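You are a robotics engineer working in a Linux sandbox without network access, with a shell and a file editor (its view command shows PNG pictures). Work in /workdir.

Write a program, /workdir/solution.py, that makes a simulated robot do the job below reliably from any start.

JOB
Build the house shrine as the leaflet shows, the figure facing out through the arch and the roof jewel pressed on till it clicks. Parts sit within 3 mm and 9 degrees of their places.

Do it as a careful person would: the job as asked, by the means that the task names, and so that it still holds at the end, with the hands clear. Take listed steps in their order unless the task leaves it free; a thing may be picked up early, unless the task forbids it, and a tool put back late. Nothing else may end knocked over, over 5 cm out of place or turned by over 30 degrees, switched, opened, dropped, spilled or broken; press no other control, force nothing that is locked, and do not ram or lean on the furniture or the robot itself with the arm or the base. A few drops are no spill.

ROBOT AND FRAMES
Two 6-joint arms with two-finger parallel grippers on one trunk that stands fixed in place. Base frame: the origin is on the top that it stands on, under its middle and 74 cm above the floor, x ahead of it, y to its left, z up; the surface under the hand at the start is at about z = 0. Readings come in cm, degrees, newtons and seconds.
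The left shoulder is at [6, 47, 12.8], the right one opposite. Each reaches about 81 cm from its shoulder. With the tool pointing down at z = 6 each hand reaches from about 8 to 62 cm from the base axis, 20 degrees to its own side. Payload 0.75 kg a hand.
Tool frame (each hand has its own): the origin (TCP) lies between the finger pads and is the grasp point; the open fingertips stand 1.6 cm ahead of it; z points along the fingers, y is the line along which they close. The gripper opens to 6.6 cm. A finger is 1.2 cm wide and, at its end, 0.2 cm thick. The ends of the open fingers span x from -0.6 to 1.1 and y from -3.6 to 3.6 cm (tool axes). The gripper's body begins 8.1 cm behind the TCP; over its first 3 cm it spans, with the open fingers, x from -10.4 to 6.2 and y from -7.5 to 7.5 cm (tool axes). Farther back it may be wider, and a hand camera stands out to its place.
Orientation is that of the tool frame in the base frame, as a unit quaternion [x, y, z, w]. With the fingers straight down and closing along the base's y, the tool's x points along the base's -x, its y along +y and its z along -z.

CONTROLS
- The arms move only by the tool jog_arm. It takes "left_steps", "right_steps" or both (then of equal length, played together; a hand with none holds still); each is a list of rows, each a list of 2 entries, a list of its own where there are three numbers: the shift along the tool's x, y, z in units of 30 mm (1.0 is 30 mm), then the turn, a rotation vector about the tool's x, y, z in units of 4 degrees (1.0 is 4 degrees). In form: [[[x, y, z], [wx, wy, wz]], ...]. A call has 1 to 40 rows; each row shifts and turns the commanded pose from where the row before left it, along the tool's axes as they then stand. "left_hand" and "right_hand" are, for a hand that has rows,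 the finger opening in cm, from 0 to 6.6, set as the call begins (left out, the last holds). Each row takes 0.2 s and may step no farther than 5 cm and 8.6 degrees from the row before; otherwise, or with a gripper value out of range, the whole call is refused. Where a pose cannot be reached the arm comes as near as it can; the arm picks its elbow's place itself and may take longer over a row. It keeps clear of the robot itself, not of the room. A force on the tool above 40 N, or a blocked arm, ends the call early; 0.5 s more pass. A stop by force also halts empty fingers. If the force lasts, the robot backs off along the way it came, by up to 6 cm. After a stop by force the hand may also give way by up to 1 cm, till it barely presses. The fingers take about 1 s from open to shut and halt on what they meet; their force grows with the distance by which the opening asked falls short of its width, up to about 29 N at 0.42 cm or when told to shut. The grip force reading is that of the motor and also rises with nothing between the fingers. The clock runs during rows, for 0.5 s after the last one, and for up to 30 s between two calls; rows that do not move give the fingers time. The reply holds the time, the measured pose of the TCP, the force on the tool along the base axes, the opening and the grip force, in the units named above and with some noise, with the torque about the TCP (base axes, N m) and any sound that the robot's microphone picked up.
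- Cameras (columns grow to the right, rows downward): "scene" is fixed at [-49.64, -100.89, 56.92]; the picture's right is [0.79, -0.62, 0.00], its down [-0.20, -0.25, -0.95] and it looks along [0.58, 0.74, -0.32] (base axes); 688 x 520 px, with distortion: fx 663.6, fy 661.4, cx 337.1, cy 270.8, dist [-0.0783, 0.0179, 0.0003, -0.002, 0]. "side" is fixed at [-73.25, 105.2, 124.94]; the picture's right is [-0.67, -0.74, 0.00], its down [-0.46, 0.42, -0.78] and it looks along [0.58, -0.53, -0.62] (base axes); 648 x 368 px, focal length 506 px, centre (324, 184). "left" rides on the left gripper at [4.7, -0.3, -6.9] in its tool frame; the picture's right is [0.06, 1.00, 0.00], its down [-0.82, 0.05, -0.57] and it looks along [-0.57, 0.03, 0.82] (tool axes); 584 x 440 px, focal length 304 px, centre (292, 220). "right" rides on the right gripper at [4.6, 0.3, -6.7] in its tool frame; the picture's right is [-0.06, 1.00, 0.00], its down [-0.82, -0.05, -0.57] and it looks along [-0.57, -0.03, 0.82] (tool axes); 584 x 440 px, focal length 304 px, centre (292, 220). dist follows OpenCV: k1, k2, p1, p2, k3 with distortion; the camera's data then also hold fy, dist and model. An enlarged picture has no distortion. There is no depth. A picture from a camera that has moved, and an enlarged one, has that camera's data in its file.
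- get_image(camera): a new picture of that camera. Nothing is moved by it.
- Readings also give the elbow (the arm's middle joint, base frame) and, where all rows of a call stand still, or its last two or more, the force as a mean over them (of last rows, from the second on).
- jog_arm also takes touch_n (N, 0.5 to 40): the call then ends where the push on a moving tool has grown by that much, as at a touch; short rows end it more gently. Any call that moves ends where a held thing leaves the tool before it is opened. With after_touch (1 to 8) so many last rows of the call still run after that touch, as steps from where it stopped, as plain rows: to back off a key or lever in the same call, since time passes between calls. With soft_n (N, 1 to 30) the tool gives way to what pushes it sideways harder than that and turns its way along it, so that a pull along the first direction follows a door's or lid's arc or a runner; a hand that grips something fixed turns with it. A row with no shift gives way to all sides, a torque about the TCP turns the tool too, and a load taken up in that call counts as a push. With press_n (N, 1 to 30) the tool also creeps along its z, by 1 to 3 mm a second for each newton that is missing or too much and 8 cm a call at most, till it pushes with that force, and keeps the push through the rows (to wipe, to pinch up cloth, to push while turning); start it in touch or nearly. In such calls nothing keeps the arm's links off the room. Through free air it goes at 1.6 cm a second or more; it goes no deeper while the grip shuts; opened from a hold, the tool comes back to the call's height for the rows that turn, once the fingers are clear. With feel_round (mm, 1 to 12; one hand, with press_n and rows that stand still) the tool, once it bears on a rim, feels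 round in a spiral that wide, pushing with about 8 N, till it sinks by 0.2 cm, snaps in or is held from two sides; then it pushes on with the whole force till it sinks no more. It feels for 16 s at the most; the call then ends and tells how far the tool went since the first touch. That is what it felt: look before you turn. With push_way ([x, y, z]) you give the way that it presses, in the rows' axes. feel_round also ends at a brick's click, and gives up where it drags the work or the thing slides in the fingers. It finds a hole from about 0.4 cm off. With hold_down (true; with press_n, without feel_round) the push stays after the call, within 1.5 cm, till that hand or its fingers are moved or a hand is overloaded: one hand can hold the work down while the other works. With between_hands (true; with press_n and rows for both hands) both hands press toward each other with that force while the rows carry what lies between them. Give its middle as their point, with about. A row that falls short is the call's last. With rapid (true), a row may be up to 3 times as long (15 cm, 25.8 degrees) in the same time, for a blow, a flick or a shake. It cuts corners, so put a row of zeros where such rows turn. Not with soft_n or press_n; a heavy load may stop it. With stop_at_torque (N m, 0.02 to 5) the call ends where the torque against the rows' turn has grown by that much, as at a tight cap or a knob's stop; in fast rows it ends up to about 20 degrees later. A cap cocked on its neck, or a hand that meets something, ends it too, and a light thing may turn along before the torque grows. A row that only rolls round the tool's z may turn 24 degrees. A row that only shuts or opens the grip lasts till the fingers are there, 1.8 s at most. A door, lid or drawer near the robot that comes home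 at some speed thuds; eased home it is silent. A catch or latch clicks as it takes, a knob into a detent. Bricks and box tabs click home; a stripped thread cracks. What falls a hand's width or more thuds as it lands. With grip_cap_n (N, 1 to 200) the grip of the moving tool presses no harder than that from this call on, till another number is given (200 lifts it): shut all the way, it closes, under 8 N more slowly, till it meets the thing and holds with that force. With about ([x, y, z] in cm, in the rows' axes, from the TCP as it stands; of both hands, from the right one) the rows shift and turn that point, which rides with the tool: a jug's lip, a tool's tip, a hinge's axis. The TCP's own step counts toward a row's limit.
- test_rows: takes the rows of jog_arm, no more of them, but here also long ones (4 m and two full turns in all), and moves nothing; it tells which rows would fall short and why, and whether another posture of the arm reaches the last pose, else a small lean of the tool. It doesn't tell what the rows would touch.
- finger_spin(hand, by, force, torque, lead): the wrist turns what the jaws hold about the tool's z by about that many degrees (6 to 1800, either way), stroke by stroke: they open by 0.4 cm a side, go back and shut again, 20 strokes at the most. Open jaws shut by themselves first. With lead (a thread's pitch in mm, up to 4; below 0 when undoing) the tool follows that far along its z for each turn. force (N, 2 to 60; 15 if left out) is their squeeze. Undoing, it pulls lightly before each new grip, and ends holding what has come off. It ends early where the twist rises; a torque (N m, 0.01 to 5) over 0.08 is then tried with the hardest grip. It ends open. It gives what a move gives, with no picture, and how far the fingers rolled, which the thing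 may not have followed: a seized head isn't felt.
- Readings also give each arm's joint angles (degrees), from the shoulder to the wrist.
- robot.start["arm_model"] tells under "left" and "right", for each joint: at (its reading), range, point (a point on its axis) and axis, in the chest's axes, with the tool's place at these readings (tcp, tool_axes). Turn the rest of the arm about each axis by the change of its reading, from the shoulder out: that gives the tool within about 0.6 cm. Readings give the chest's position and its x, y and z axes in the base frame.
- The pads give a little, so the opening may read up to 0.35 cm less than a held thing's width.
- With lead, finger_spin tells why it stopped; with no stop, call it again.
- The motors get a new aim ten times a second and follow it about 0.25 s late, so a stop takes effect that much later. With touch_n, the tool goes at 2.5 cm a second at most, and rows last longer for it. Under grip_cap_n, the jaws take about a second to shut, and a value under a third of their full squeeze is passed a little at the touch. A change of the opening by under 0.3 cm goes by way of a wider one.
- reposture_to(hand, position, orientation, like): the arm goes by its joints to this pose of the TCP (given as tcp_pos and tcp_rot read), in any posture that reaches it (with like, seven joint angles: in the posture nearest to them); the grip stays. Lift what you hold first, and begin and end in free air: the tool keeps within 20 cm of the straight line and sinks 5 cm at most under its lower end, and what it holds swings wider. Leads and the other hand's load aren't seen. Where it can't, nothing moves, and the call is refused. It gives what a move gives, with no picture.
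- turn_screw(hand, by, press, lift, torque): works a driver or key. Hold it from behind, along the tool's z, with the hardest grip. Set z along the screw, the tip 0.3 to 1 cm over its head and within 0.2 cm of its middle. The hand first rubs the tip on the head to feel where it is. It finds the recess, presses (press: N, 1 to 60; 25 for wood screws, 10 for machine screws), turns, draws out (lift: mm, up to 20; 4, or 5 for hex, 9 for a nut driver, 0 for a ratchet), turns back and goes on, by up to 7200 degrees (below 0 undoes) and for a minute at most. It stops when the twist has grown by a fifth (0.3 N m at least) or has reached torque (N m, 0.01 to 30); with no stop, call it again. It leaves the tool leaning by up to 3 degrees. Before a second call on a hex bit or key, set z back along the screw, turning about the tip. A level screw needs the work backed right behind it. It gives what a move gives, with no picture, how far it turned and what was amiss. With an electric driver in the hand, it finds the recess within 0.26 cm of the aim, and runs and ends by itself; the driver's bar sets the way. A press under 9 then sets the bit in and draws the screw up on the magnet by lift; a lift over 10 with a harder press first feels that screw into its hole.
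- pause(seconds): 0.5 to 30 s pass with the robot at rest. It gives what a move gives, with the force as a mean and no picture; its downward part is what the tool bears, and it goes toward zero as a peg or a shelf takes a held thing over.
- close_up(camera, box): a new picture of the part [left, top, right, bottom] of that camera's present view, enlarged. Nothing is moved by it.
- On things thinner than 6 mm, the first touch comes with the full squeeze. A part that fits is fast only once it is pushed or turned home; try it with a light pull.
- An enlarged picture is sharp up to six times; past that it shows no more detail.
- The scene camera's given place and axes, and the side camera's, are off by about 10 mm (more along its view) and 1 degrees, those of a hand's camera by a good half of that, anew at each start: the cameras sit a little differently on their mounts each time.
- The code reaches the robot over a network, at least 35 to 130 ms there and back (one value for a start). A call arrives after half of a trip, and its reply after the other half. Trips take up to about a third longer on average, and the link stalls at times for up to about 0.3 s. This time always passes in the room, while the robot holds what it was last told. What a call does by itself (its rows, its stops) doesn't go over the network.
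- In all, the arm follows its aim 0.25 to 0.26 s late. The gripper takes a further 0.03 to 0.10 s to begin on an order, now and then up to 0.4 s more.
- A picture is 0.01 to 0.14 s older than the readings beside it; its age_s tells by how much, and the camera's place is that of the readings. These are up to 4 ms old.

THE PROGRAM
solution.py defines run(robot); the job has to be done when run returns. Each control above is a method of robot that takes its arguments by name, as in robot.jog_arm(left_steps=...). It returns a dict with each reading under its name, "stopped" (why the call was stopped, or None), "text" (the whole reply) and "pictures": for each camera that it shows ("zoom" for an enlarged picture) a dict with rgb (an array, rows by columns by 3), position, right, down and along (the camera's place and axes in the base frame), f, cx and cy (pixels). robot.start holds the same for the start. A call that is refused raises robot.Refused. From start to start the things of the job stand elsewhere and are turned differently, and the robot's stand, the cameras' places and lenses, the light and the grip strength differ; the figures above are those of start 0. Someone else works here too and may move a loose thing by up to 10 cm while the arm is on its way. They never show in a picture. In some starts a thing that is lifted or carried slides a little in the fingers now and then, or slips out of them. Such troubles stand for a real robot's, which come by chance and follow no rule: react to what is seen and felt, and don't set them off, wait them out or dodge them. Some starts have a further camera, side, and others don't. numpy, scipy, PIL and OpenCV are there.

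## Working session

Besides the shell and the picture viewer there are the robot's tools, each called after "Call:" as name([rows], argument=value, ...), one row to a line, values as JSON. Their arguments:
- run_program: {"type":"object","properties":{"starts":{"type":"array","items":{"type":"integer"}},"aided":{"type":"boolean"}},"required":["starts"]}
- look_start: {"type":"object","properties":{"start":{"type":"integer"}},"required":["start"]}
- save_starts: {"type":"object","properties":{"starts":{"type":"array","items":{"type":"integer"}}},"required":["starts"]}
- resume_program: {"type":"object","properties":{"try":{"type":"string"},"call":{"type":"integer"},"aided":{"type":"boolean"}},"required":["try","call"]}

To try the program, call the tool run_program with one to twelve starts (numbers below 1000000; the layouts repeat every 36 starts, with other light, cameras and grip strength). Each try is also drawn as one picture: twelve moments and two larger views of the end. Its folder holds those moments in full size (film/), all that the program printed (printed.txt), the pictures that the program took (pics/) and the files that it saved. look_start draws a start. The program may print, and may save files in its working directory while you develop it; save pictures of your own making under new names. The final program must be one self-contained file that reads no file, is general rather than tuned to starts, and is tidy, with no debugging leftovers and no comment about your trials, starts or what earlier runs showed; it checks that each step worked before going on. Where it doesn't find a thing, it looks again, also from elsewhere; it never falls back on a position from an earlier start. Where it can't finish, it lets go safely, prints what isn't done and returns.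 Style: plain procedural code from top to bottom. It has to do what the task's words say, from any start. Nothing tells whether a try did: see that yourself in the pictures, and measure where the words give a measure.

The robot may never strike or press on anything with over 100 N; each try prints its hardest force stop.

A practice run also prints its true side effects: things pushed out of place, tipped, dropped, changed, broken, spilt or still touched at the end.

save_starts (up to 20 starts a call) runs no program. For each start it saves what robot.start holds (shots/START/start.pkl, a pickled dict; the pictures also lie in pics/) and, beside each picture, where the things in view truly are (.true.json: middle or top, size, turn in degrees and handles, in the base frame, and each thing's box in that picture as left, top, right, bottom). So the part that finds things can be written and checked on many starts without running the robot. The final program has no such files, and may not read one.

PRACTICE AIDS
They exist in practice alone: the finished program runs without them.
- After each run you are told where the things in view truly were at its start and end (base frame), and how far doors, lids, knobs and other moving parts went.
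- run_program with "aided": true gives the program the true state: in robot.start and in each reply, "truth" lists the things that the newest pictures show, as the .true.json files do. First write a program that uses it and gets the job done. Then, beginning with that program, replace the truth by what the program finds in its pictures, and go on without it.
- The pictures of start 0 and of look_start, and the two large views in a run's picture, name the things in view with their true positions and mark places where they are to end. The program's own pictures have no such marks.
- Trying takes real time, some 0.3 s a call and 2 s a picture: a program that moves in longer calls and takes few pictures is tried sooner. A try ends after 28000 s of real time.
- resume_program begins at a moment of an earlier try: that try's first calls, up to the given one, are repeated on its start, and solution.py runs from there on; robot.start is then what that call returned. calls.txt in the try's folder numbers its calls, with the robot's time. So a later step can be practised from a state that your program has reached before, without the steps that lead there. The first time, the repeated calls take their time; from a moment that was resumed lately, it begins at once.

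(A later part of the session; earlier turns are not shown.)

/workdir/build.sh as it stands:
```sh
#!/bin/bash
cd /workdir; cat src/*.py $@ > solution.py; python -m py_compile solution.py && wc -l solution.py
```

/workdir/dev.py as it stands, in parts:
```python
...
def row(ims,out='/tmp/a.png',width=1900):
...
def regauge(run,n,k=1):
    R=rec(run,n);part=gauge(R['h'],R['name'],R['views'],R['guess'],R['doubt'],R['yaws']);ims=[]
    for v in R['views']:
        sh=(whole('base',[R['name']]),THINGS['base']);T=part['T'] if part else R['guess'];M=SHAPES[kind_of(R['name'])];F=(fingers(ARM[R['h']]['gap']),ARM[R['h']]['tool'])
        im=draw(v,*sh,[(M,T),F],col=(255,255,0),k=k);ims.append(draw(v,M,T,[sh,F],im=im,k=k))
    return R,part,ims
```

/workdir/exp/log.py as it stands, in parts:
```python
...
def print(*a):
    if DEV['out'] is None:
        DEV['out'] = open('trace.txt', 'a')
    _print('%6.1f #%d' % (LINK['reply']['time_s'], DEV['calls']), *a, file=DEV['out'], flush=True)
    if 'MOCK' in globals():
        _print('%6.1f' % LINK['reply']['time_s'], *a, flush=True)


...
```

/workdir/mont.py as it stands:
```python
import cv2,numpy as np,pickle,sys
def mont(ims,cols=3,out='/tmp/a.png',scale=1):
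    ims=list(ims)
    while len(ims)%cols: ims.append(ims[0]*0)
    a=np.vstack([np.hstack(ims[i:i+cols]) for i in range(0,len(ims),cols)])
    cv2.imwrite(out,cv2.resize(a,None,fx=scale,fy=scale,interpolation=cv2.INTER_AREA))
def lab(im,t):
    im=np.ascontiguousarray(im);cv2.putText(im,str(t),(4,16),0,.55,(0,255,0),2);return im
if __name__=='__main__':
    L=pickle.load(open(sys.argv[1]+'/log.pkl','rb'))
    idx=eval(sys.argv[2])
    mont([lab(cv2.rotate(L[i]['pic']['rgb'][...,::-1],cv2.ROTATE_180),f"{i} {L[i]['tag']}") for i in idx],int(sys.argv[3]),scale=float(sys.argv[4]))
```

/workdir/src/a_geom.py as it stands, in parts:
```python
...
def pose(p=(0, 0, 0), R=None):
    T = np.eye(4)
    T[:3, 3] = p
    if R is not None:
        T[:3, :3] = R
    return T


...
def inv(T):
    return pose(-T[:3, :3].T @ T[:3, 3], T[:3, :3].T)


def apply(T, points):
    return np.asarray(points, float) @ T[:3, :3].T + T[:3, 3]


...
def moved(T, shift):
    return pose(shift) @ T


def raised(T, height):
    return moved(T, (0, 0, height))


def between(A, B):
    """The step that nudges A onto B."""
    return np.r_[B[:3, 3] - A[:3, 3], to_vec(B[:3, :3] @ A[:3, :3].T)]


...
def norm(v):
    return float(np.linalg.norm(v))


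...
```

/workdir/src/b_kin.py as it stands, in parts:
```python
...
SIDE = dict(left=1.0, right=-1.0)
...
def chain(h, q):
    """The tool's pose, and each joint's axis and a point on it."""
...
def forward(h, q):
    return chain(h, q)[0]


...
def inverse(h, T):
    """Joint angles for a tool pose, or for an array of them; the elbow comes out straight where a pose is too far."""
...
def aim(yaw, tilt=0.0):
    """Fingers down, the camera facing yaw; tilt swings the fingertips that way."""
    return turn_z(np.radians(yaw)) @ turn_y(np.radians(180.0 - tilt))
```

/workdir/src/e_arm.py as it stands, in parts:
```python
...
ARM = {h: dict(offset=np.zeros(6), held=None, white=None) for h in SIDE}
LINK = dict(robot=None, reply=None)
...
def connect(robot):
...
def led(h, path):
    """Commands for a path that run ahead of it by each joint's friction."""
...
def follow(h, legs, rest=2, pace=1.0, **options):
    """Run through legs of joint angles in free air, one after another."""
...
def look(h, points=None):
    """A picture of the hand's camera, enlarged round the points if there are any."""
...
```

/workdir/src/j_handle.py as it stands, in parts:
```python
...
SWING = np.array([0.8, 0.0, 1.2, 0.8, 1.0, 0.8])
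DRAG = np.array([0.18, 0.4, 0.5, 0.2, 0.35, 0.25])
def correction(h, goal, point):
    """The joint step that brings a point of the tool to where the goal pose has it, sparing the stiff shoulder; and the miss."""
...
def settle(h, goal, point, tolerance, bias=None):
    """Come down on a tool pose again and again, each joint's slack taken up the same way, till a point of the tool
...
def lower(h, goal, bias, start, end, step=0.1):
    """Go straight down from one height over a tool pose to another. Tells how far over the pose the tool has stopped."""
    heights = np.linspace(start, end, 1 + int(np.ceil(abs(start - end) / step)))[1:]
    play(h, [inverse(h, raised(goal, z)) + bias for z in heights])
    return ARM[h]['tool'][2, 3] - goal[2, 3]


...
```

View /tmp/a.png

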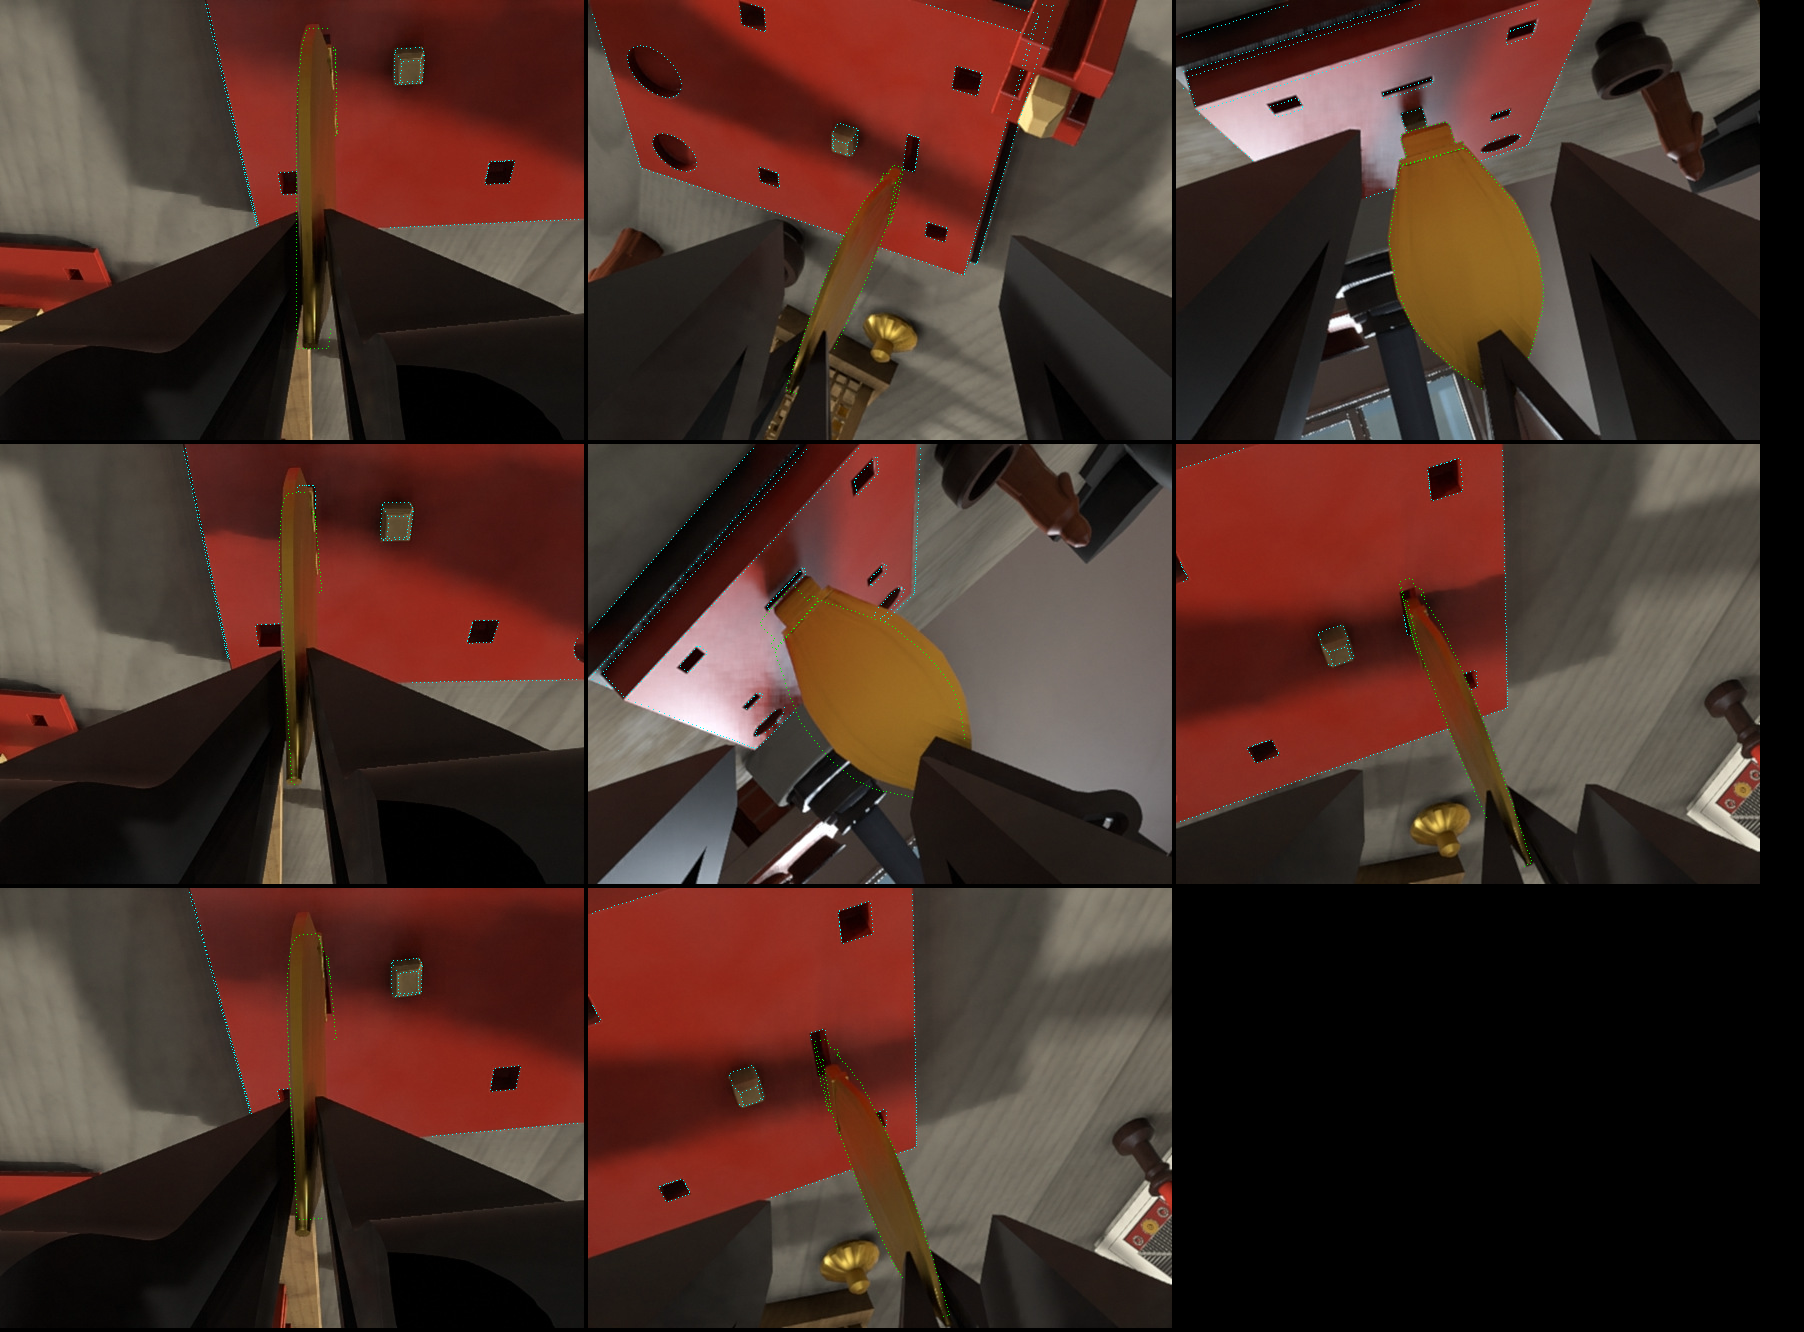

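```bash
cd /workdir; cat > t.py <<'E'
from dev import *
ims=[]
for n in (66,67,68,71):
    R,p,i=regauge('019_start16',n);ims+=i
row(ims,width=1800)
E
python t.py; ls exp; ls runs/017_start*/ | head -20
```

```text
e1.py
e10.py
e2.py
e3.py
e4.py
e5.py
e6.py
e7.py
e8.py
e9.py
kin.py
lib0.py
log.py
runs/017_start0/:
L.pkl
calls.txt
film
film.png
pics
printed.txt
solution.py

runs/017_start108/:
L.pkl
calls.txt
film
film.png
pics
printed.txt
solution.py

runs/017_start144/:
L.pkl
```

View /tmp/a.png

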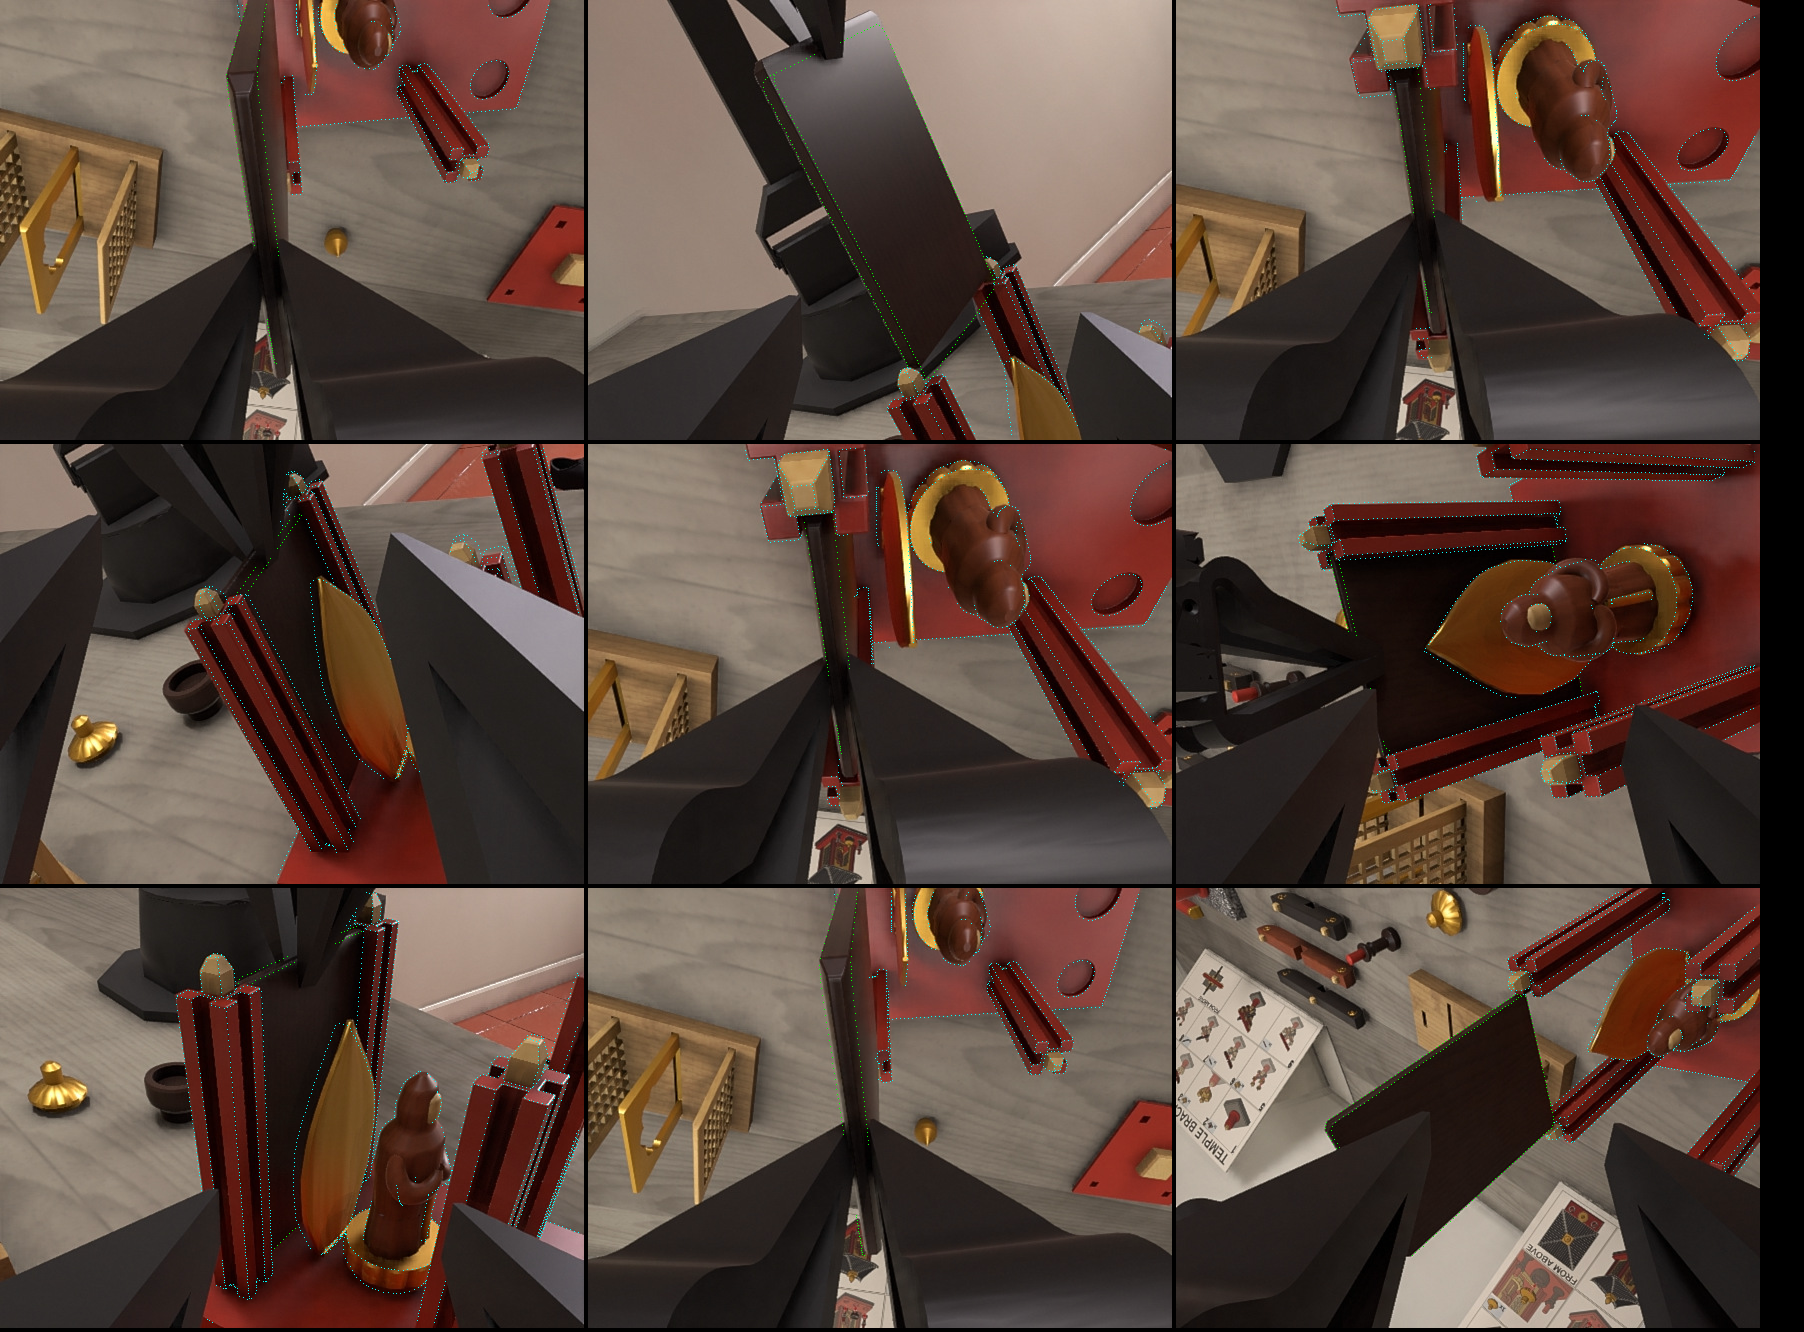

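```bash
cd /workdir; cat exp/e10.py; cat mock.py | head -120
```

```text
def slim(v):
    return {k: x for k, x in v.items() if k not in ('layers', 'hand')}


def run(robot):
    import pickle, time, traceback
    connect(robot)
    views = learn_arms()
    print('learned', LINK['reply']['time_s'], len(views), time.process_time())
    try:
        seek(LARGE, views)
        seek(SMALL, views)
    except Exception:
        traceback.print_exc()
    pickle.dump(dict(views=[slim(v) for v in views], ARM=ARM, SHOULDER=SHOULDER, THINGS=THINGS, ROOM=ROOM), open('log.pkl', 'wb'))
    print(' ' * 1500)
    print('done', LINK['reply']['time_s'], len(views), len(THINGS), time.process_time())
"""kinematic stand-in for the robot: python mock.py LAYOUT [exp]"""
import sys,time,types,numpy as np,cv2
import layouts as W
from layouts import *
rng=np.random.default_rng(5)
class Mock:
    class Refused(Exception): pass
    def __init__(s,n):
        layout(n);s.T={k:T.copy() for k,T in THINGS.items()};s.t=0;s.calls=0;s.pics=0;s.cpu=0
        for k in s.T:
            if k!='leaflet': s.T[k]=flat(*s.T[k][:2,3],0,yaw_of(s.T[k]))
        for o,parts in STORED0.items():
            for k,P in parts.items(): s.T[k]=s.T[o]@P
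        s.a={}
        for h in SIDE:
            T=pose((33,12*SIDE[h],23),aim(0));q=inverse(h,T)
            s.a[h]=dict(q=q,cmd=T,gap=6.6,held=None,off=rng.normal(size=6)*(.4,.5,.5,1.5,2,2),mount=nudge(MOUNT0[h],rng.normal(size=6)*(.2,.2,.4,.005,.005,.005)))
        s.worst={}
        s.start=dict(s.reply(),pictures={h:s.picture(h) for h in SIDE})
    def tool(s,h): return forward(h,s.a[h]['q']+s.a[h]['off'])
    def reply(s,stopped=None,text=''):
        r=dict(stopped=stopped,text=text,time_s=round(s.t,1))
        for h,a in s.a.items():
            T=forward(h,a['q']);r.update({h+'_tcp_pos':np.round(T[:3,3],2).tolist(),h+'_tcp_rot':np.round(Rotation.from_matrix(T[:3,:3]).as_quat(),3).tolist(),h+'_finger_gap':a['gap'],h+'_gripper_force':0,h+'_ft_force':[0,0,0]})
        return r
    def seat(s,name,P):
        L=inv(s.T['base'])@P
        return min([S for n,S in SEATS.items() if kind_of(n)==kind_of(name)],key=lambda S:norm((S-L)[:2,3]),default=pose((0,0,99)))
    def floor(s,name,P):
        if name=='base': return 0
        L=inv(s.T['base'])@P
        if abs(L[0,3])>7.5 or abs(L[1,3])>9.8: return 0
        S=s.seat(name,P);d=GRIPS[kind_of(name)].depth
        if norm(L[:2,3]-S[:2,3])>1.5: return 0
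        off=(L-S)[:2,3]
        if name in PANELS: off=np.array([max(abs((inv(S)@L@pose((x,0,0)))[1,3]) for x in (-3.8,3.8))*2,(inv(S)@L)[0,3]*.7])
        return S[2,3] if norm(off)<.15 or P[2,3]<S[2,3]+d-.15 else S[2,3]+d
    def jog_arm(s,**k):
        t0=time.process_time();s.calls+=1;text=''
        for h,a in s.a.items():
            rows=k.get(h+'_steps')
            if not rows: continue
            assert len(rows)<=40
            if h+'_hand' in k:
                g=k[h+'_hand'];T=s.tool(h)
                if g==0 and not a['held']:
                    a['gap']=0.
                    for n,P in s.T.items():
                        G=GRIPS.get(kind_of(n))
                        if G:
                            p=apply(inv(P)@T,PINCH)-(0,2.7*(n=='base'),G.tip)
                            if norm(p)<1.0:
                                print('   [mock] grasp',n,np.round(p,2));y=apply(inv(T)@P,(0,2.7*(n=='base'),G.tip))[1]
                                a['held']=(n,pose((0,-y,0))@inv(T)@P);a['gap']=G.width-.1
                elif g>0:
                    if a['held']:
                        n=a['held'][0];P=s.T[n];a['held']=None;S=s.T['base']@s.seat(n,P)
                        if norm(P[:3,3]-S[:3,3])<2:
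                            print('   [mock] release',n,np.round(between(S,nearest_turn(n,P,S))*DEG,2));s.T[n]=flat(*S[:3,3],yaw_of(P))
                        else: print('   [mock] put down',n,np.round(P[:3,3],2));s.T[n]=level(P)
                    a['gap']=g
            for sh,tu in rows:
                if norm(sh)*3>5 or norm(tu)*4>8.6: raise s.Refused(f'row too long {sh} {tu}')
                a['cmd']=a['cmd']@pose(np.array(sh)*3,from_vec(np.radians(np.array(tu)*4)))
                c=inverse(h,a['cmd'])
                if norm(between(forward(h,c),a['cmd']))>.05: print('   [mock] UNREACHABLE');a['cmd']=forward(h,c)
                band=np.array([.2,.6,.5,.2,.3,.15])*(1+.12*rng.normal(size=6))
                a['q']=c+np.clip(a['q']-c,-band,band);s.t+=.2
                if a['held']:
                    n,I=a['held'];P=s.tool(h)@I;f=s.floor(n,P)
                    if P[2,3]<f: a['q']=inverse(h,raised(s.tool(h),f-P[2,3]))-a['off']
                    s.T[n]=s.tool(h)@I
                o=other(h);ARM[o].update(q=s.a[o]['q']+s.a[o]['off'],gap=s.a[o]['gap'],held=s.a[o]['held'])
                c=clearance(h,a['q']+a['off'],hand_balls(a['gap']),obstacles(h,[a['held'][0]] if a['held'] else [],s.T))[0]
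                if c<-.05 and s.worst.get(s.calls,0)>c: s.worst[s.calls]=c
            if s.calls in s.worst: print('   [mock] COLLISION',h,s.calls,round(s.worst[s.calls],2),np.round(s.tool(h)[:3,3],1))
        s.t+=.6;s.cpu+=time.process_time()-t0
        return s.reply()
    def picture(s,h,box=None):
        t0=time.process_time();s.pics+=1
        f,c=304.,np.array([292.,220.])
        if box is not None:
            k=584/(box[2]-box[0]);f*=k;c=(c-box[:2])*k
        v=dict(T=s.tool(h)@s.a[h]['mount'],f=f,c=c)
        d=rays(v,np.stack(np.meshgrid(np.arange(584)+.5,np.arange(440)+.5),-1)).astype(np.float32)
        depth=np.full((440,584),1e3,np.float32);img=np.zeros((440,584,3),np.float32)+COLOURS['table']
        for model,T in [(SHAPES[kind_of(n)],T) for n,T in s.T.items()]+[(fingers(a['gap']),s.tool(g)) for g,a in s.a.items()]:
            eye=apply(inv(T),v['T'][:3,3])
            for piece in model:
                P=apply(T,piece['points'])
                if ((P-v['T'][:3,3])@v['T'][:3,2]).max()<.5: continue
                uv=project(v,P);(x0,y0),(x1,y1)=np.clip([uv.min(0),uv.max(0)+1],0,(584,440)).astype(int)
                if x1<=x0 or y1<=y0: continue
                N=piece['planes'][:,:3]@T[:3,:3].T;rate=d[y0:y1,x0:x1]@N.T.astype(np.float32)
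                t=np.float32(-(piece['planes'][:,:3]@eye+piece['planes'][:,3]))/np.where(abs(rate)<1e-9,1e-9,rate)
                en=np.where(rate<0,t,-1e9);first=en.max(2)
                hit=(first<np.where(rate>=0,t,1e9).min(2))&(first>0)&(first<depth[y0:y1,x0:x1])
                depth[y0:y1,x0:x1][hit]=first[hit]
                img[y0:y1,x0:x1][hit]=np.outer(.85+.2*N[en.argmax(2)[hit]]@np.array([.5,.3,.8]),COLOURS[piece['stuff']])
        img=np.clip(cv2.GaussianBlur(img,(0,0),.8)+rng.normal(size=img.shape)*2,0,255).astype(np.uint8)
        R=forward(h,s.a[h]['q'])@MOUNT0[h];s.cpu+=time.process_time()-t0
        return dict(rgb=img,position=R[:3,3],right=R[:3,0],down=R[:3,1],along=R[:3,2],f=f,cx=c[0],cy=c[1])
    def get_image(s,camera): s.calls+=1;return dict(s.reply(),pictures={camera:s.picture(camera)})
    def close_up(s,camera,box): s.calls+=1;return dict(s.reply(),pictures={'zoom':s.picture(camera,np.array(box))})
if __name__=='__main__':
    n=int(sys.argv[1]);M=Mock(n);G={'MOCK':M}
    for f in sorted(glob.glob('/workdir/src/*.py'))+sys.argv[2:]: exec(compile(open(f).read(),f,'exec'),G)
    os.makedirs(f'/tmp/mock_start{n}',exist_ok=True);os.chdir(f'/tmp/mock_start{n}')
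    try: G['run'](M)
    finally: print('sim',M.t,'calls',M.calls,'pics',M.pics,'cpu',time.process_time()-M.cpu,'mock cpu',M.cpu)
```

```bash
cd /workdir; cat > t.py <<'E'
from dev import *
ims=[]
for n in (72,73):
    R,p,i=regauge('019_start16',n);ims+=i
row(ims,width=1800)
E
python t.py
```

```text
(no output)
```

View /tmp/a.png

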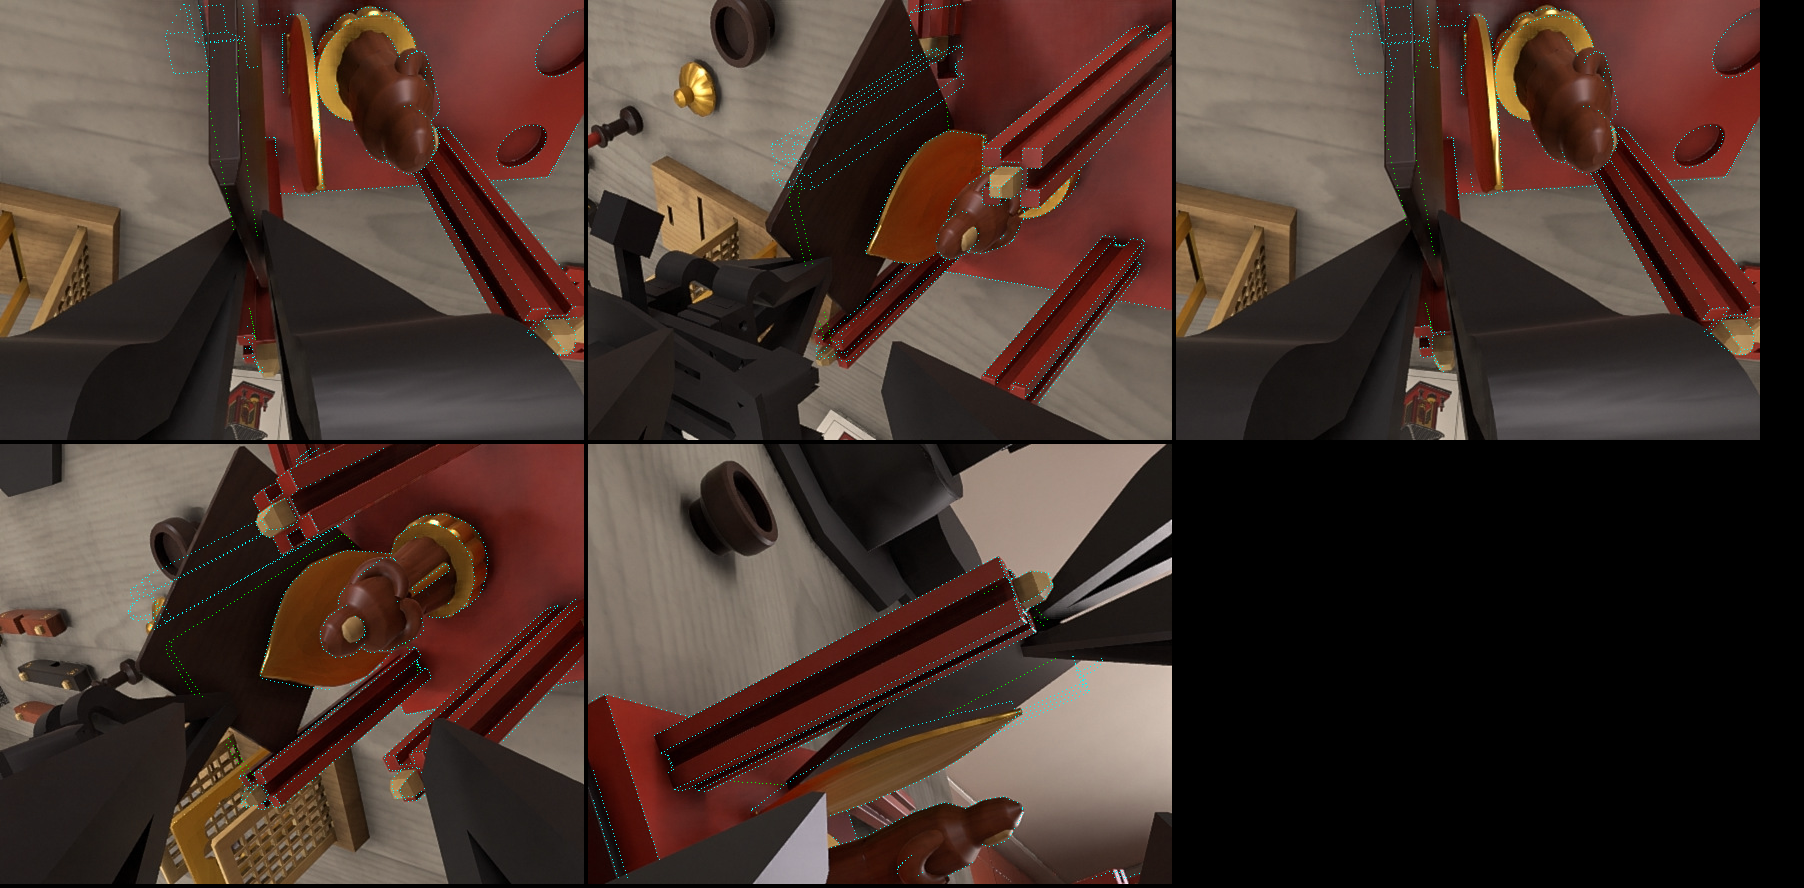

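```bash
cd /workdir
cat > exp/e11.py <<'E'


import os, pickle
LOG = []
_send = send


def send(h, commands, rest=0, **options):
    start, before = ARM[h]['command'].copy(), ARM[h]['q'].copy()
    stopped = _send(h, commands, rest, **options)
    LOG.append(dict(h=h, start=start, before=before, commands=np.array(commands), q=ARM[h]['q'].copy(), t=LINK['reply']['time_s'], f=LINK['reply'][h + '_ft_force'], stopped=stopped))
    return stopped


def play(h, commands, rest=2):
    rows = []
    for a, b in zip([ARM[h]['command']] + list(commands), commands):
        step = between(forward(h, a), forward(h, b))
        rows += list(np.linspace(a, b, 2 + int(max(norm(step[:3]) / 4.5, np.degrees(norm(step[3:])) / 7.5)))[1:])
    send(h, rows, rest)


def pinned(h, goal, point, shoulder):
    q, weights = inverse(h, goal), np.array([50, 50, 50, 0.7, 0.7, 2.0])
    q[1] = shoulder
    for _ in range(4):
        tool, axes, points = chain(h, q)
        miss = np.r_[apply(goal, point) - apply(tool, point), np.degrees(between(tool, goal)[3:])]
        J = np.vstack([np.radians(np.cross(axes, apply(tool, point) - points).T), axes.T]) * (1, 0, 1, 1, 1, 1)
        q = q + np.linalg.lstsq(J * weights[:, None], miss * weights, rcond=None)[0]
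    return q


def poise(h, goal, point, height):
    arm, wanted = ARM[h], inverse(h, goal)[1]
    for _ in range(5):
        off = wanted - arm['q'][1]
        if abs(off) < 0.4:
            break
        command = led(h, [pinned(h, raised(goal, height), point, wanted)])[0]
        command[1] = max(arm['command'][1], arm['q'][1] + 0.3) + off if off > 0 else min(arm['command'][1], arm['q'][1] - 1.0) + off
        play(h, [(arm['command'] + command) / 2, command], 1)


def frozen(h, goal, point, heights, bias):
    return [pinned(h, raised(goal, z), point, ARM[h]['q'][1]) + bias for z in heights]


def settle2(h, goal, point, tolerance, top=2.0):
    low, high = frozen(h, goal, point, (0, top), 0)
    back = np.where(high >= low, 1, -1)
    preload, bias = back * np.maximum(SWING - np.abs(high - low), 0), -back * DRAG
    bias[1] = -0.5
    for attempt in range(12):
        stroke = np.array([(0.5, 0.8), (1, 1), (0.6, 0.6), (0.24, 0), (0, 0)][int(ARM[h]['tool'][2, 3] > goal[2, 3] + 1.2):])
        play(h, frozen(h, goal, point, stroke[:, 0] * top, bias) + stroke[:, 1:] * preload)
        miss = correction(h, goal, point)[1]
        if norm(miss[:2]) < tolerance and abs(miss[2]) < 0.15:
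            break
        bias = bias + (frozen(h, goal, point, [0], 0)[0] - ARM[h]['q']) * max(1 - 0.25 * attempt, 0.5)
    return bias


POSES = [('right', [65, 11, 94, 0, 75, -133], 8.3), ('left', [68, 32, 65, 3, 48, -6], 11.5), ('left', [79, 29, 71, -8, 40, 10], 11.5), ('right', [65, 2, 80, -8, 91, 49], 10.5),
         ('right', [63, 35, 59, 9, 79, -48], 8.3), ('left', [67, 27, 67, 2, 72, -6], 11.5), ('right', [70, 14, 89, -7, 85, 149], 2), ('right', [60, 12, 62, 0, 104, 90], 10.5),
         ('right', [57, -14, 125, -10, 55, 39], 2)]


def run(robot):
    connect(robot)
    seed = int(os.getcwd().split('start')[-1].split('/')[0])
    dice, trials = np.random.default_rng(seed), []
    for h in SIDE:
        follow(h, [[inverse(h, pose((22, 33 * SIDE[h], 28), aim(-35 * SIDE[h])))]])
    for h in SIDE:
        for n, (g, q, depth) in enumerate(POSES):
            if g != h:
                continue
            for variant in dice.permutation(3):
                goal = moved(forward(h, np.array(q, float)), dice.normal(size=3) * (1, 1, 0))
                point = apply(inv(goal), goal[:3, 3] - (0, 0, depth))
                follow(h, [[inverse(h, moved(goal, dice.normal(size=3) * (4, 4, 0) + (0, 0, 6)))], [inverse(h, raised(goal, 2.2))]])
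                t = dict(pose=n, variant=variant, first=len(LOG), goal=goal, point=point, h=h, arrive=correction(h, raised(goal, 2.2), point)[1], runs=[])
                if variant:
                    poise(h, raised(goal, -0.7), point, 2.9)
                t['poised'] = (len(LOG) - t['first'], correction(h, raised(goal, 2.2), point)[1])
                for again in range(2):
                    first = len(LOG)
                    bias = settle2(h, goal, point, 0.04, (0, 2.0, 1.2)[variant]) if variant else settle(h, goal, point, 0.04)
                    r = [len(LOG) - first, correction(h, goal, point)[1]]
                    for a, b in ((0, -0.4), (-0.4, -1.4)):
                        if variant:
                            play(h, frozen(h, goal, point, np.linspace(a, b, 1 + round((a - b) / 0.1))[1:], bias))
                        else:
                            lower(h, goal, bias, a, b)
                        r.append(correction(h, raised(goal, b), point)[1])
                    t['runs'].append(r)
                trials.append(t)
        follow(h, [[inverse(h, raised(ARM[h]['tool'], 5))], [inverse(h, pose((22, 33 * SIDE[h], 28), aim(-35 * SIDE[h])))]])
    pickle.dump(dict(trials=trials, log=LOG), open('L.pkl', 'wb'))
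    print(' ' * 1500)
E
./build.sh exp/e11.py; python mock.py 2 exp/e11.py 2>&1 | grep -v COLL | tail -5
```

```text
1896 solution.py
                                                                                                                                                                                                                                                                                                                                                                                                                                                                                                                                                                                                                                                                                                                                                                                                                                                                                                                                                                                                                                                                                                                                                                                                                                                                                                                                                                                                                                                                                                                                                            
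sim 652.0000000000115 calls 290 pics 2 cpu 7.429659383000013 mock cpu 9.237171343999988
```

Call:
run_program(starts=[0,1,3,4,6])

```text
start 0: the program ran to its end; ended at 1075 s after 488 calls; force stops 0; side effects: none; picture: runs/020_start0/film.png
truly, at the start (base frame, cm): shrine base middle [17.3, 3.4, 1.7], turned -88.0 degrees; lotus seat middle [37.3, 0.4, 1.3], turned -165.0 degrees; robed figure middle [47.5, -1.9, 3.7], turned -47.0 degrees; leaf halo middle [32.0, -29.4, 6.6], turned -7.0 degrees; lattice panel middle [34.1, -11.7, 6.5], turned -7.0 degrees; arch panel middle [33.6, -16.1, 6.5], turned -7.0 degrees; lattice panel middle [33.1, -20.5, 6.5], turned -7.0 degrees; plain panel middle [32.6, -24.8, 6.5], turned -7.0 degrees; grooved post middle [17.2, 33.8, 8.0], turned -68.0 degrees; grooved post middle [19.0, 29.1, 8.0], turned -68.0 degrees; grooved post middle [20.9, 24.5, 8.0], turned -68.0 degrees; grooved post middle [22.8, 19.8, 8.0], turned -68.0 degrees; ceiling board middle [42.1, 22.8, 1.2], turned -107.0 degrees; shrine roof middle [42.6, 44.2, 3.0], turned -51.0 degrees; candlestick middle [31.4, 1.8, 3.2], turned -53.0 degrees; candlestick middle [60.2, -25.0, 3.2], turned 144.0 degrees
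truly, at the end (base frame, cm): shrine base middle [17.3, 3.4, 1.7], turned -88.0 degrees; lotus seat middle [37.3, 0.4, 1.3], turned -165.0 degrees; robed figure middle [47.5, -1.9, 3.7], turned -47.0 degrees; leaf halo middle [32.0, -29.4, 6.6], turned -7.0 degrees; lattice panel middle [34.1, -12.1, 6.5], turned -7.0 degrees; arch panel middle [33.6, -16.1, 6.5], turned -7.0 degrees; lattice panel middle [33.1, -20.5, 6.5], turned -7.0 degrees; plain panel middle [32.6, -24.8, 6.5], turned -7.0 degrees; grooved post middle [17.2, 33.8, 8.0], turned -68.0 degrees; grooved post middle [19.0, 29.1, 8.0], turned -68.0 degrees; grooved post middle [20.9, 24.5, 8.0], turned -68.0 degrees; grooved post middle [22.8, 19.8, 8.0], turned -68.0 degrees; ceiling board middle [42.1, 22.8, 1.2], turned -107.0 degrees; shrine roof middle [42.6, 44.2, 3.0], turned -51.0 degrees; candlestick middle [31.4, 1.8, 3.2], turned -53.0 degrees; candlestick middle [60.2, -25.0, 3.2], turned 144.0 degrees

start 1: the program ran to its end; ended at 1098 s after 504 calls; force stops 0; side effects: none; picture: runs/020_start1/film.png
truly, at the start (base frame, cm): shrine base middle [20.9, 1.5, 1.7], turned -65.0 degrees; lotus seat middle [41.6, -3.6, 1.3], turned 179.0 degrees; robed figure middle [35.2, -31.9, 3.7], turned 47.0 degrees; leaf halo middle [43.7, -42.3, 6.6], turned 1.0 degrees; lattice panel middle [43.5, -24.6, 6.5], turned 1.0 degrees; arch panel middle [43.6, -29.0, 6.5], turned 1.0 degrees; lattice panel middle [43.6, -33.4, 6.5], turned 1.0 degrees; plain panel middle [43.7, -37.8, 6.5], turned 1.0 degrees; grooved post middle [25.4, 36.3, 8.0], turned -108.0 degrees; grooved post middle [23.9, 31.5, 8.0], turned -108.0 degrees; grooved post middle [22.3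, 26.8, 8.0], turned -108.0 degrees; grooved post middle [20.7, 22.0, 8.0], turned -108.0 degrees; ceiling board middle [43.7, 16.1, 1.2], turned -95.0 degrees; shrine roof middle [49.6, 39.5, 3.0], turned 60.0 degrees; candlestick middle [43.1, -14.8, 3.2], turned -55.0 degrees; candlestick middle [32.0, -23.4, 3.2], turned -86.0 degrees
truly, at the end (base frame, cm): shrine base middle [20.9, 1.5, 1.7], turned -65.0 degrees; lotus seat middle [41.6, -3.6, 1.3], turned 179.0 degrees; robed figure middle [35.2, -31.9, 3.7], turned 47.0 degrees; leaf halo middle [43.7, -42.3, 6.6], turned 1.0 degrees; lattice panel middle [43.5, -24.6, 6.5], turned 1.0 degrees; arch panel middle [43.6, -29.0, 6.5], turned 1.0 degrees; lattice panel middle [43.6, -33.4, 6.5], turned 1.0 degrees; plain panel middle [43.7, -37.8, 6.5], turned 1.0 degrees; grooved post middle [25.4, 36.3, 8.0], turned -108.0 degrees; grooved post middle [23.9, 31.5, 8.0], turned -108.0 degrees; grooved post middle [22.3, 26.8, 8.0], turned -108.0 degrees; grooved post middle [20.7, 22.0, 8.0], turned -108.0 degrees; ceiling board middle [43.7, 16.1, 1.2], turned -95.0 degrees; shrine roof middle [49.6, 39.5, 3.0], turned 60.0 degrees; candlestick middle [43.1, -14.8, 3.2], turned -55.0 degrees; candlestick middle [32.0, -23.4, 3.2], turned -86.0 degrees

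start 3: the program ran to its end; ended at 1152 s after 542 calls; force stops 0; side effects: none; picture: runs/020_start3/film.png
truly, at the start (base frame, cm): shrine base middle [35.2, 2.1, 1.7], turned -90.0 degrees; lotus seat middle [9.2, -10.7, 1.3], turned -147.0 degrees; robed figure middle [49.5, -26.9, 3.7], turned 51.0 degrees; leaf halo middle [41.2, -31.4, 6.6], turned 2.0 degrees; lattice panel middle [40.7, -13.7, 6.5], turned 2.0 degrees; arch panel middle [40.8, -18.1, 6.5], turned 2.0 degrees; lattice panel middle [41.0, -22.5, 6.5], turned 2.0 degrees; plain panel middle [41.1, -26.9, 6.5], turned 2.0 degrees; grooved post middle [17.0, 30.4, 8.0], turned -71.0 degrees; grooved post middle [18.6, 25.7, 8.0], turned -71.0 degrees; grooved post middle [20.2, 20.9, 8.0], turned -71.0 degrees; grooved post middle [21.8, 16.2, 8.0], turned -71.0 degrees; ceiling board middle [41.9, 20.4, 1.2], turned -94.0 degrees; shrine roof middle [52.8, 40.2, 3.0], turned -174.0 degrees; candlestick middle [33.6, -45.4, 3.2], turned -80.0 degrees; candlestick middle [48.3, -2.8, 3.2], turned 137.0 degrees
truly, at the end (base frame, cm): shrine base middle [35.2, 2.1, 1.7], turned -90.0 degrees; lotus seat middle [9.2, -10.7, 1.3], turned -147.0 degrees; robed figure middle [49.5, -26.9, 3.7], turned 51.0 degrees; leaf halo middle [41.2, -31.4, 6.6], turned 2.0 degrees; lattice panel middle [40.7, -13.7, 6.5], turned 2.0 degrees; arch panel middle [40.8, -18.1, 6.5], turned 2.0 degrees; lattice panel middle [41.0, -22.5, 6.5], turned 2.0 degrees; plain panel middle [41.1, -26.9, 6.5], turned 2.0 degrees; grooved post middle [17.0, 30.4, 8.0], turned -71.0 degrees; grooved post middle [18.6, 25.7, 8.0], turned -71.0 degrees; grooved post middle [20.2,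 20.9, 8.0], turned -71.0 degrees; grooved post middle [21.8, 16.2, 8.0], turned -71.0 degrees; ceiling board middle [41.9, 20.4, 1.2], turned -94.0 degrees; shrine roof middle [52.8, 40.2, 3.0], turned -174.0 degrees; candlestick middle [33.6, -45.4, 3.2], turned -80.0 degrees; candlestick middle [48.3, -2.8, 3.2], turned 137.0 degrees

start 4: the program ran to its end; ended at 1123 s after 533 calls; force stops 0; side effects: none; picture: runs/020_start4/film.png
truly, at the start (base frame, cm): shrine base middle [36.1, 11.2, 1.7], turned -88.0 degrees; lotus seat middle [13.5, 11.7, 1.3], turned -111.0 degrees; robed figure middle [38.0, -1.7, 3.7], turned 22.0 degrees; leaf halo middle [41.7, -31.8, 6.6], turned 19.0 degrees; lattice panel middle [36.0, -15.0, 6.5], turned 19.0 degrees; arch panel middle [37.4, -19.2, 6.5], turned 19.0 degrees; lattice panel middle [38.8, -23.3, 6.5], turned 19.0 degrees; plain panel middle [40.3, -27.5, 6.5], turned 19.0 degrees; grooved post middle [19.2, 47.0, 8.0], turned -96.0 degrees; grooved post middle [18.6, 42.1, 8.0], turned -96.0 degrees; grooved post middle [18.1, 37.1, 8.0], turned -96.0 degrees; grooved post middle [17.5, 32.1, 8.0], turned -96.0 degrees; ceiling board middle [31.8, 30.9, 1.2], turned -92.0 degrees; shrine roof middle [34.8, 51.5, 3.0], turned 93.0 degrees; candlestick middle [15.9, -4.1, 3.2], turned -66.0 degrees; candlestick middle [6.6, -9.8, 3.2], turned -98.0 degrees
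truly, at the end (base frame, cm): shrine base middle [36.1, 11.2, 1.7], turned -88.0 degrees; lotus seat middle [13.5, 11.7, 1.3], turned -111.0 degrees; robed figure middle [38.0, -1.7, 3.7], turned 22.0 degrees; leaf halo middle [41.7, -31.8, 6.6], turned 19.0 degrees; lattice panel middle [36.0, -15.0, 6.5], turned 19.0 degrees; arch panel middle [37.4, -19.2, 6.5], turned 19.0 degrees; lattice panel middle [38.8, -23.3, 6.5], turned 19.0 degrees; plain panel middle [40.3, -27.5, 6.5], turned 19.0 degrees; grooved post middle [19.2, 47.0, 8.0], turned -96.0 degrees; grooved post middle [18.6, 42.1, 8.0], turned -96.0 degrees; grooved post middle [18.1, 37.1, 8.0], turned -96.0 degrees; grooved post middle [17.5, 32.1, 8.0], turned -96.0 degrees; ceiling board middle [31.8, 30.9, 1.2], turned -92.0 degrees; shrine roof middle [34.8, 51.5, 3.0], turned 93.0 degrees; candlestick middle [15.9, -4.1, 3.2], turned -66.0 degrees; candlestick middle [6.6, -9.8, 3.2], turned -98.0 degrees

start 6: the program crashed; ended at 335 s after 165 calls; force stops 0; side effects: none; picture: runs/020_start6/film.png
truly, at the start (base frame, cm): shrine base middle [34.5, -1.8, 1.7], turned -98.0 degrees; lotus seat middle [16.7, 1.3, 1.3], turned -63.0 degrees; robed figure middle [46.3, -16.4, 3.7], turned 71.0 degrees; leaf halo middle [33.3, -42.6, 6.6], turned 7.0 degrees; lattice panel middle [31.1, -24.9, 6.5], turned 7.0 degrees; arch panel middle [31.6, -29.3, 6.5], turned 7.0 degrees; lattice panel middle [32.2, -33.7, 6.5], turned 7.0 degrees; plain panel middle [32.7, -38.0, 6.5], turned 7.0 degrees; grooved post middle [28.5, 32.9, 8.0], turned -98.0 degrees; grooved post middle [27.8, 28.0, 8.0], turned -98.0 degrees; grooved post middle [27.0, 23.0, 8.0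], turned -98.0 degrees; grooved post middle [26.3, 18.1, 8.0], turned -98.0 degrees; ceiling board middle [44.4, 16.3, 1.2], turned -92.0 degrees; shrine roof middle [46.5, 37.8, 3.0], turned -72.0 degrees; candlestick middle [44.2, -40.8, 3.2], turned -153.0 degrees; candlestick middle [17.3, -13.4, 3.2], turned -91.0 degrees
truly, at the end (base frame, cm): shrine base middle [34.5, -1.8, 1.7], turned -98.0 degrees; lotus seat middle [16.7, 1.3, 1.3], turned -63.0 degrees; robed figure middle [46.3, -16.4, 3.7], turned 71.0 degrees; leaf halo middle [33.3, -42.6, 6.6], turned 7.0 degrees; lattice panel middle [31.1, -24.9, 6.5], turned 7.0 degrees; arch panel middle [31.6, -29.3, 6.5], turned 7.0 degrees; lattice panel middle [32.2, -33.7, 6.5], turned 7.0 degrees; plain panel middle [32.7, -38.0, 6.5], turned 7.0 degrees; grooved post middle [28.5, 32.9, 8.0], turned -98.0 degrees; grooved post middle [27.8, 28.0, 8.0], turned -98.0 degrees; grooved post middle [27.0, 23.0, 8.0], turned -98.0 degrees; grooved post middle [26.3, 18.1, 8.0], turned -98.0 degrees; ceiling board middle [44.4, 16.3, 1.2], turned -92.0 degrees; shrine roof middle [46.5, 37.8, 3.0], turned -72.0 degrees; candlestick middle [44.2, -40.8, 3.2], turned -153.0 degrees; candlestick middle [17.3, -13.4, 3.2], turned -91.0 degrees
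Traceback (most recent call last):
  File "solution.py", line 1884, in run
    bias = settle2(h, goal, point, 0.04, (0, 2.0, 1.2)[variant]) if variant else settle(h, goal, point, 0.04)
           ~~~~~~~^^^^^^^^^^^^^^^^^^^^^^^^^^^^^^^^^^^^^^^^^^^^^^
  File "solution.py", line 1851, in settle2
    play(h, frozen(h, goal, point, stroke[:, 0] * top, bias) + stroke[:, 1:] * preload)
    ~~~~^^^^^^^^^^^^^^^^^^^^^^^^^^^^^^^^^^^^^^^^^^^^^^^^^^^^^^^^^^^^^^^^^^^^^^^^^^^^^^^
  File "solution.py", line 1815, in play
    send(h, rows, rest)
    ~~~~^^^^^^^^^^^^^^^
  File "solution.py", line 1805, in send
    stopped = _send(h, commands, rest, **options)
  File "solution.py", line 623, in send
    take_in(LINK['robot'].jog_arm(**{h + '_steps': rows[first:first + 40]}, **options))
            ~~~~~~~~~~~~~~~~~~~~~^^^^^^^^^^^^^^^^^^^^^^^^^^^^^^^^^^^^^^^^^^^^^^^^^^^^^
Refused: row 5 steps farther than a row can; nothing moved
```

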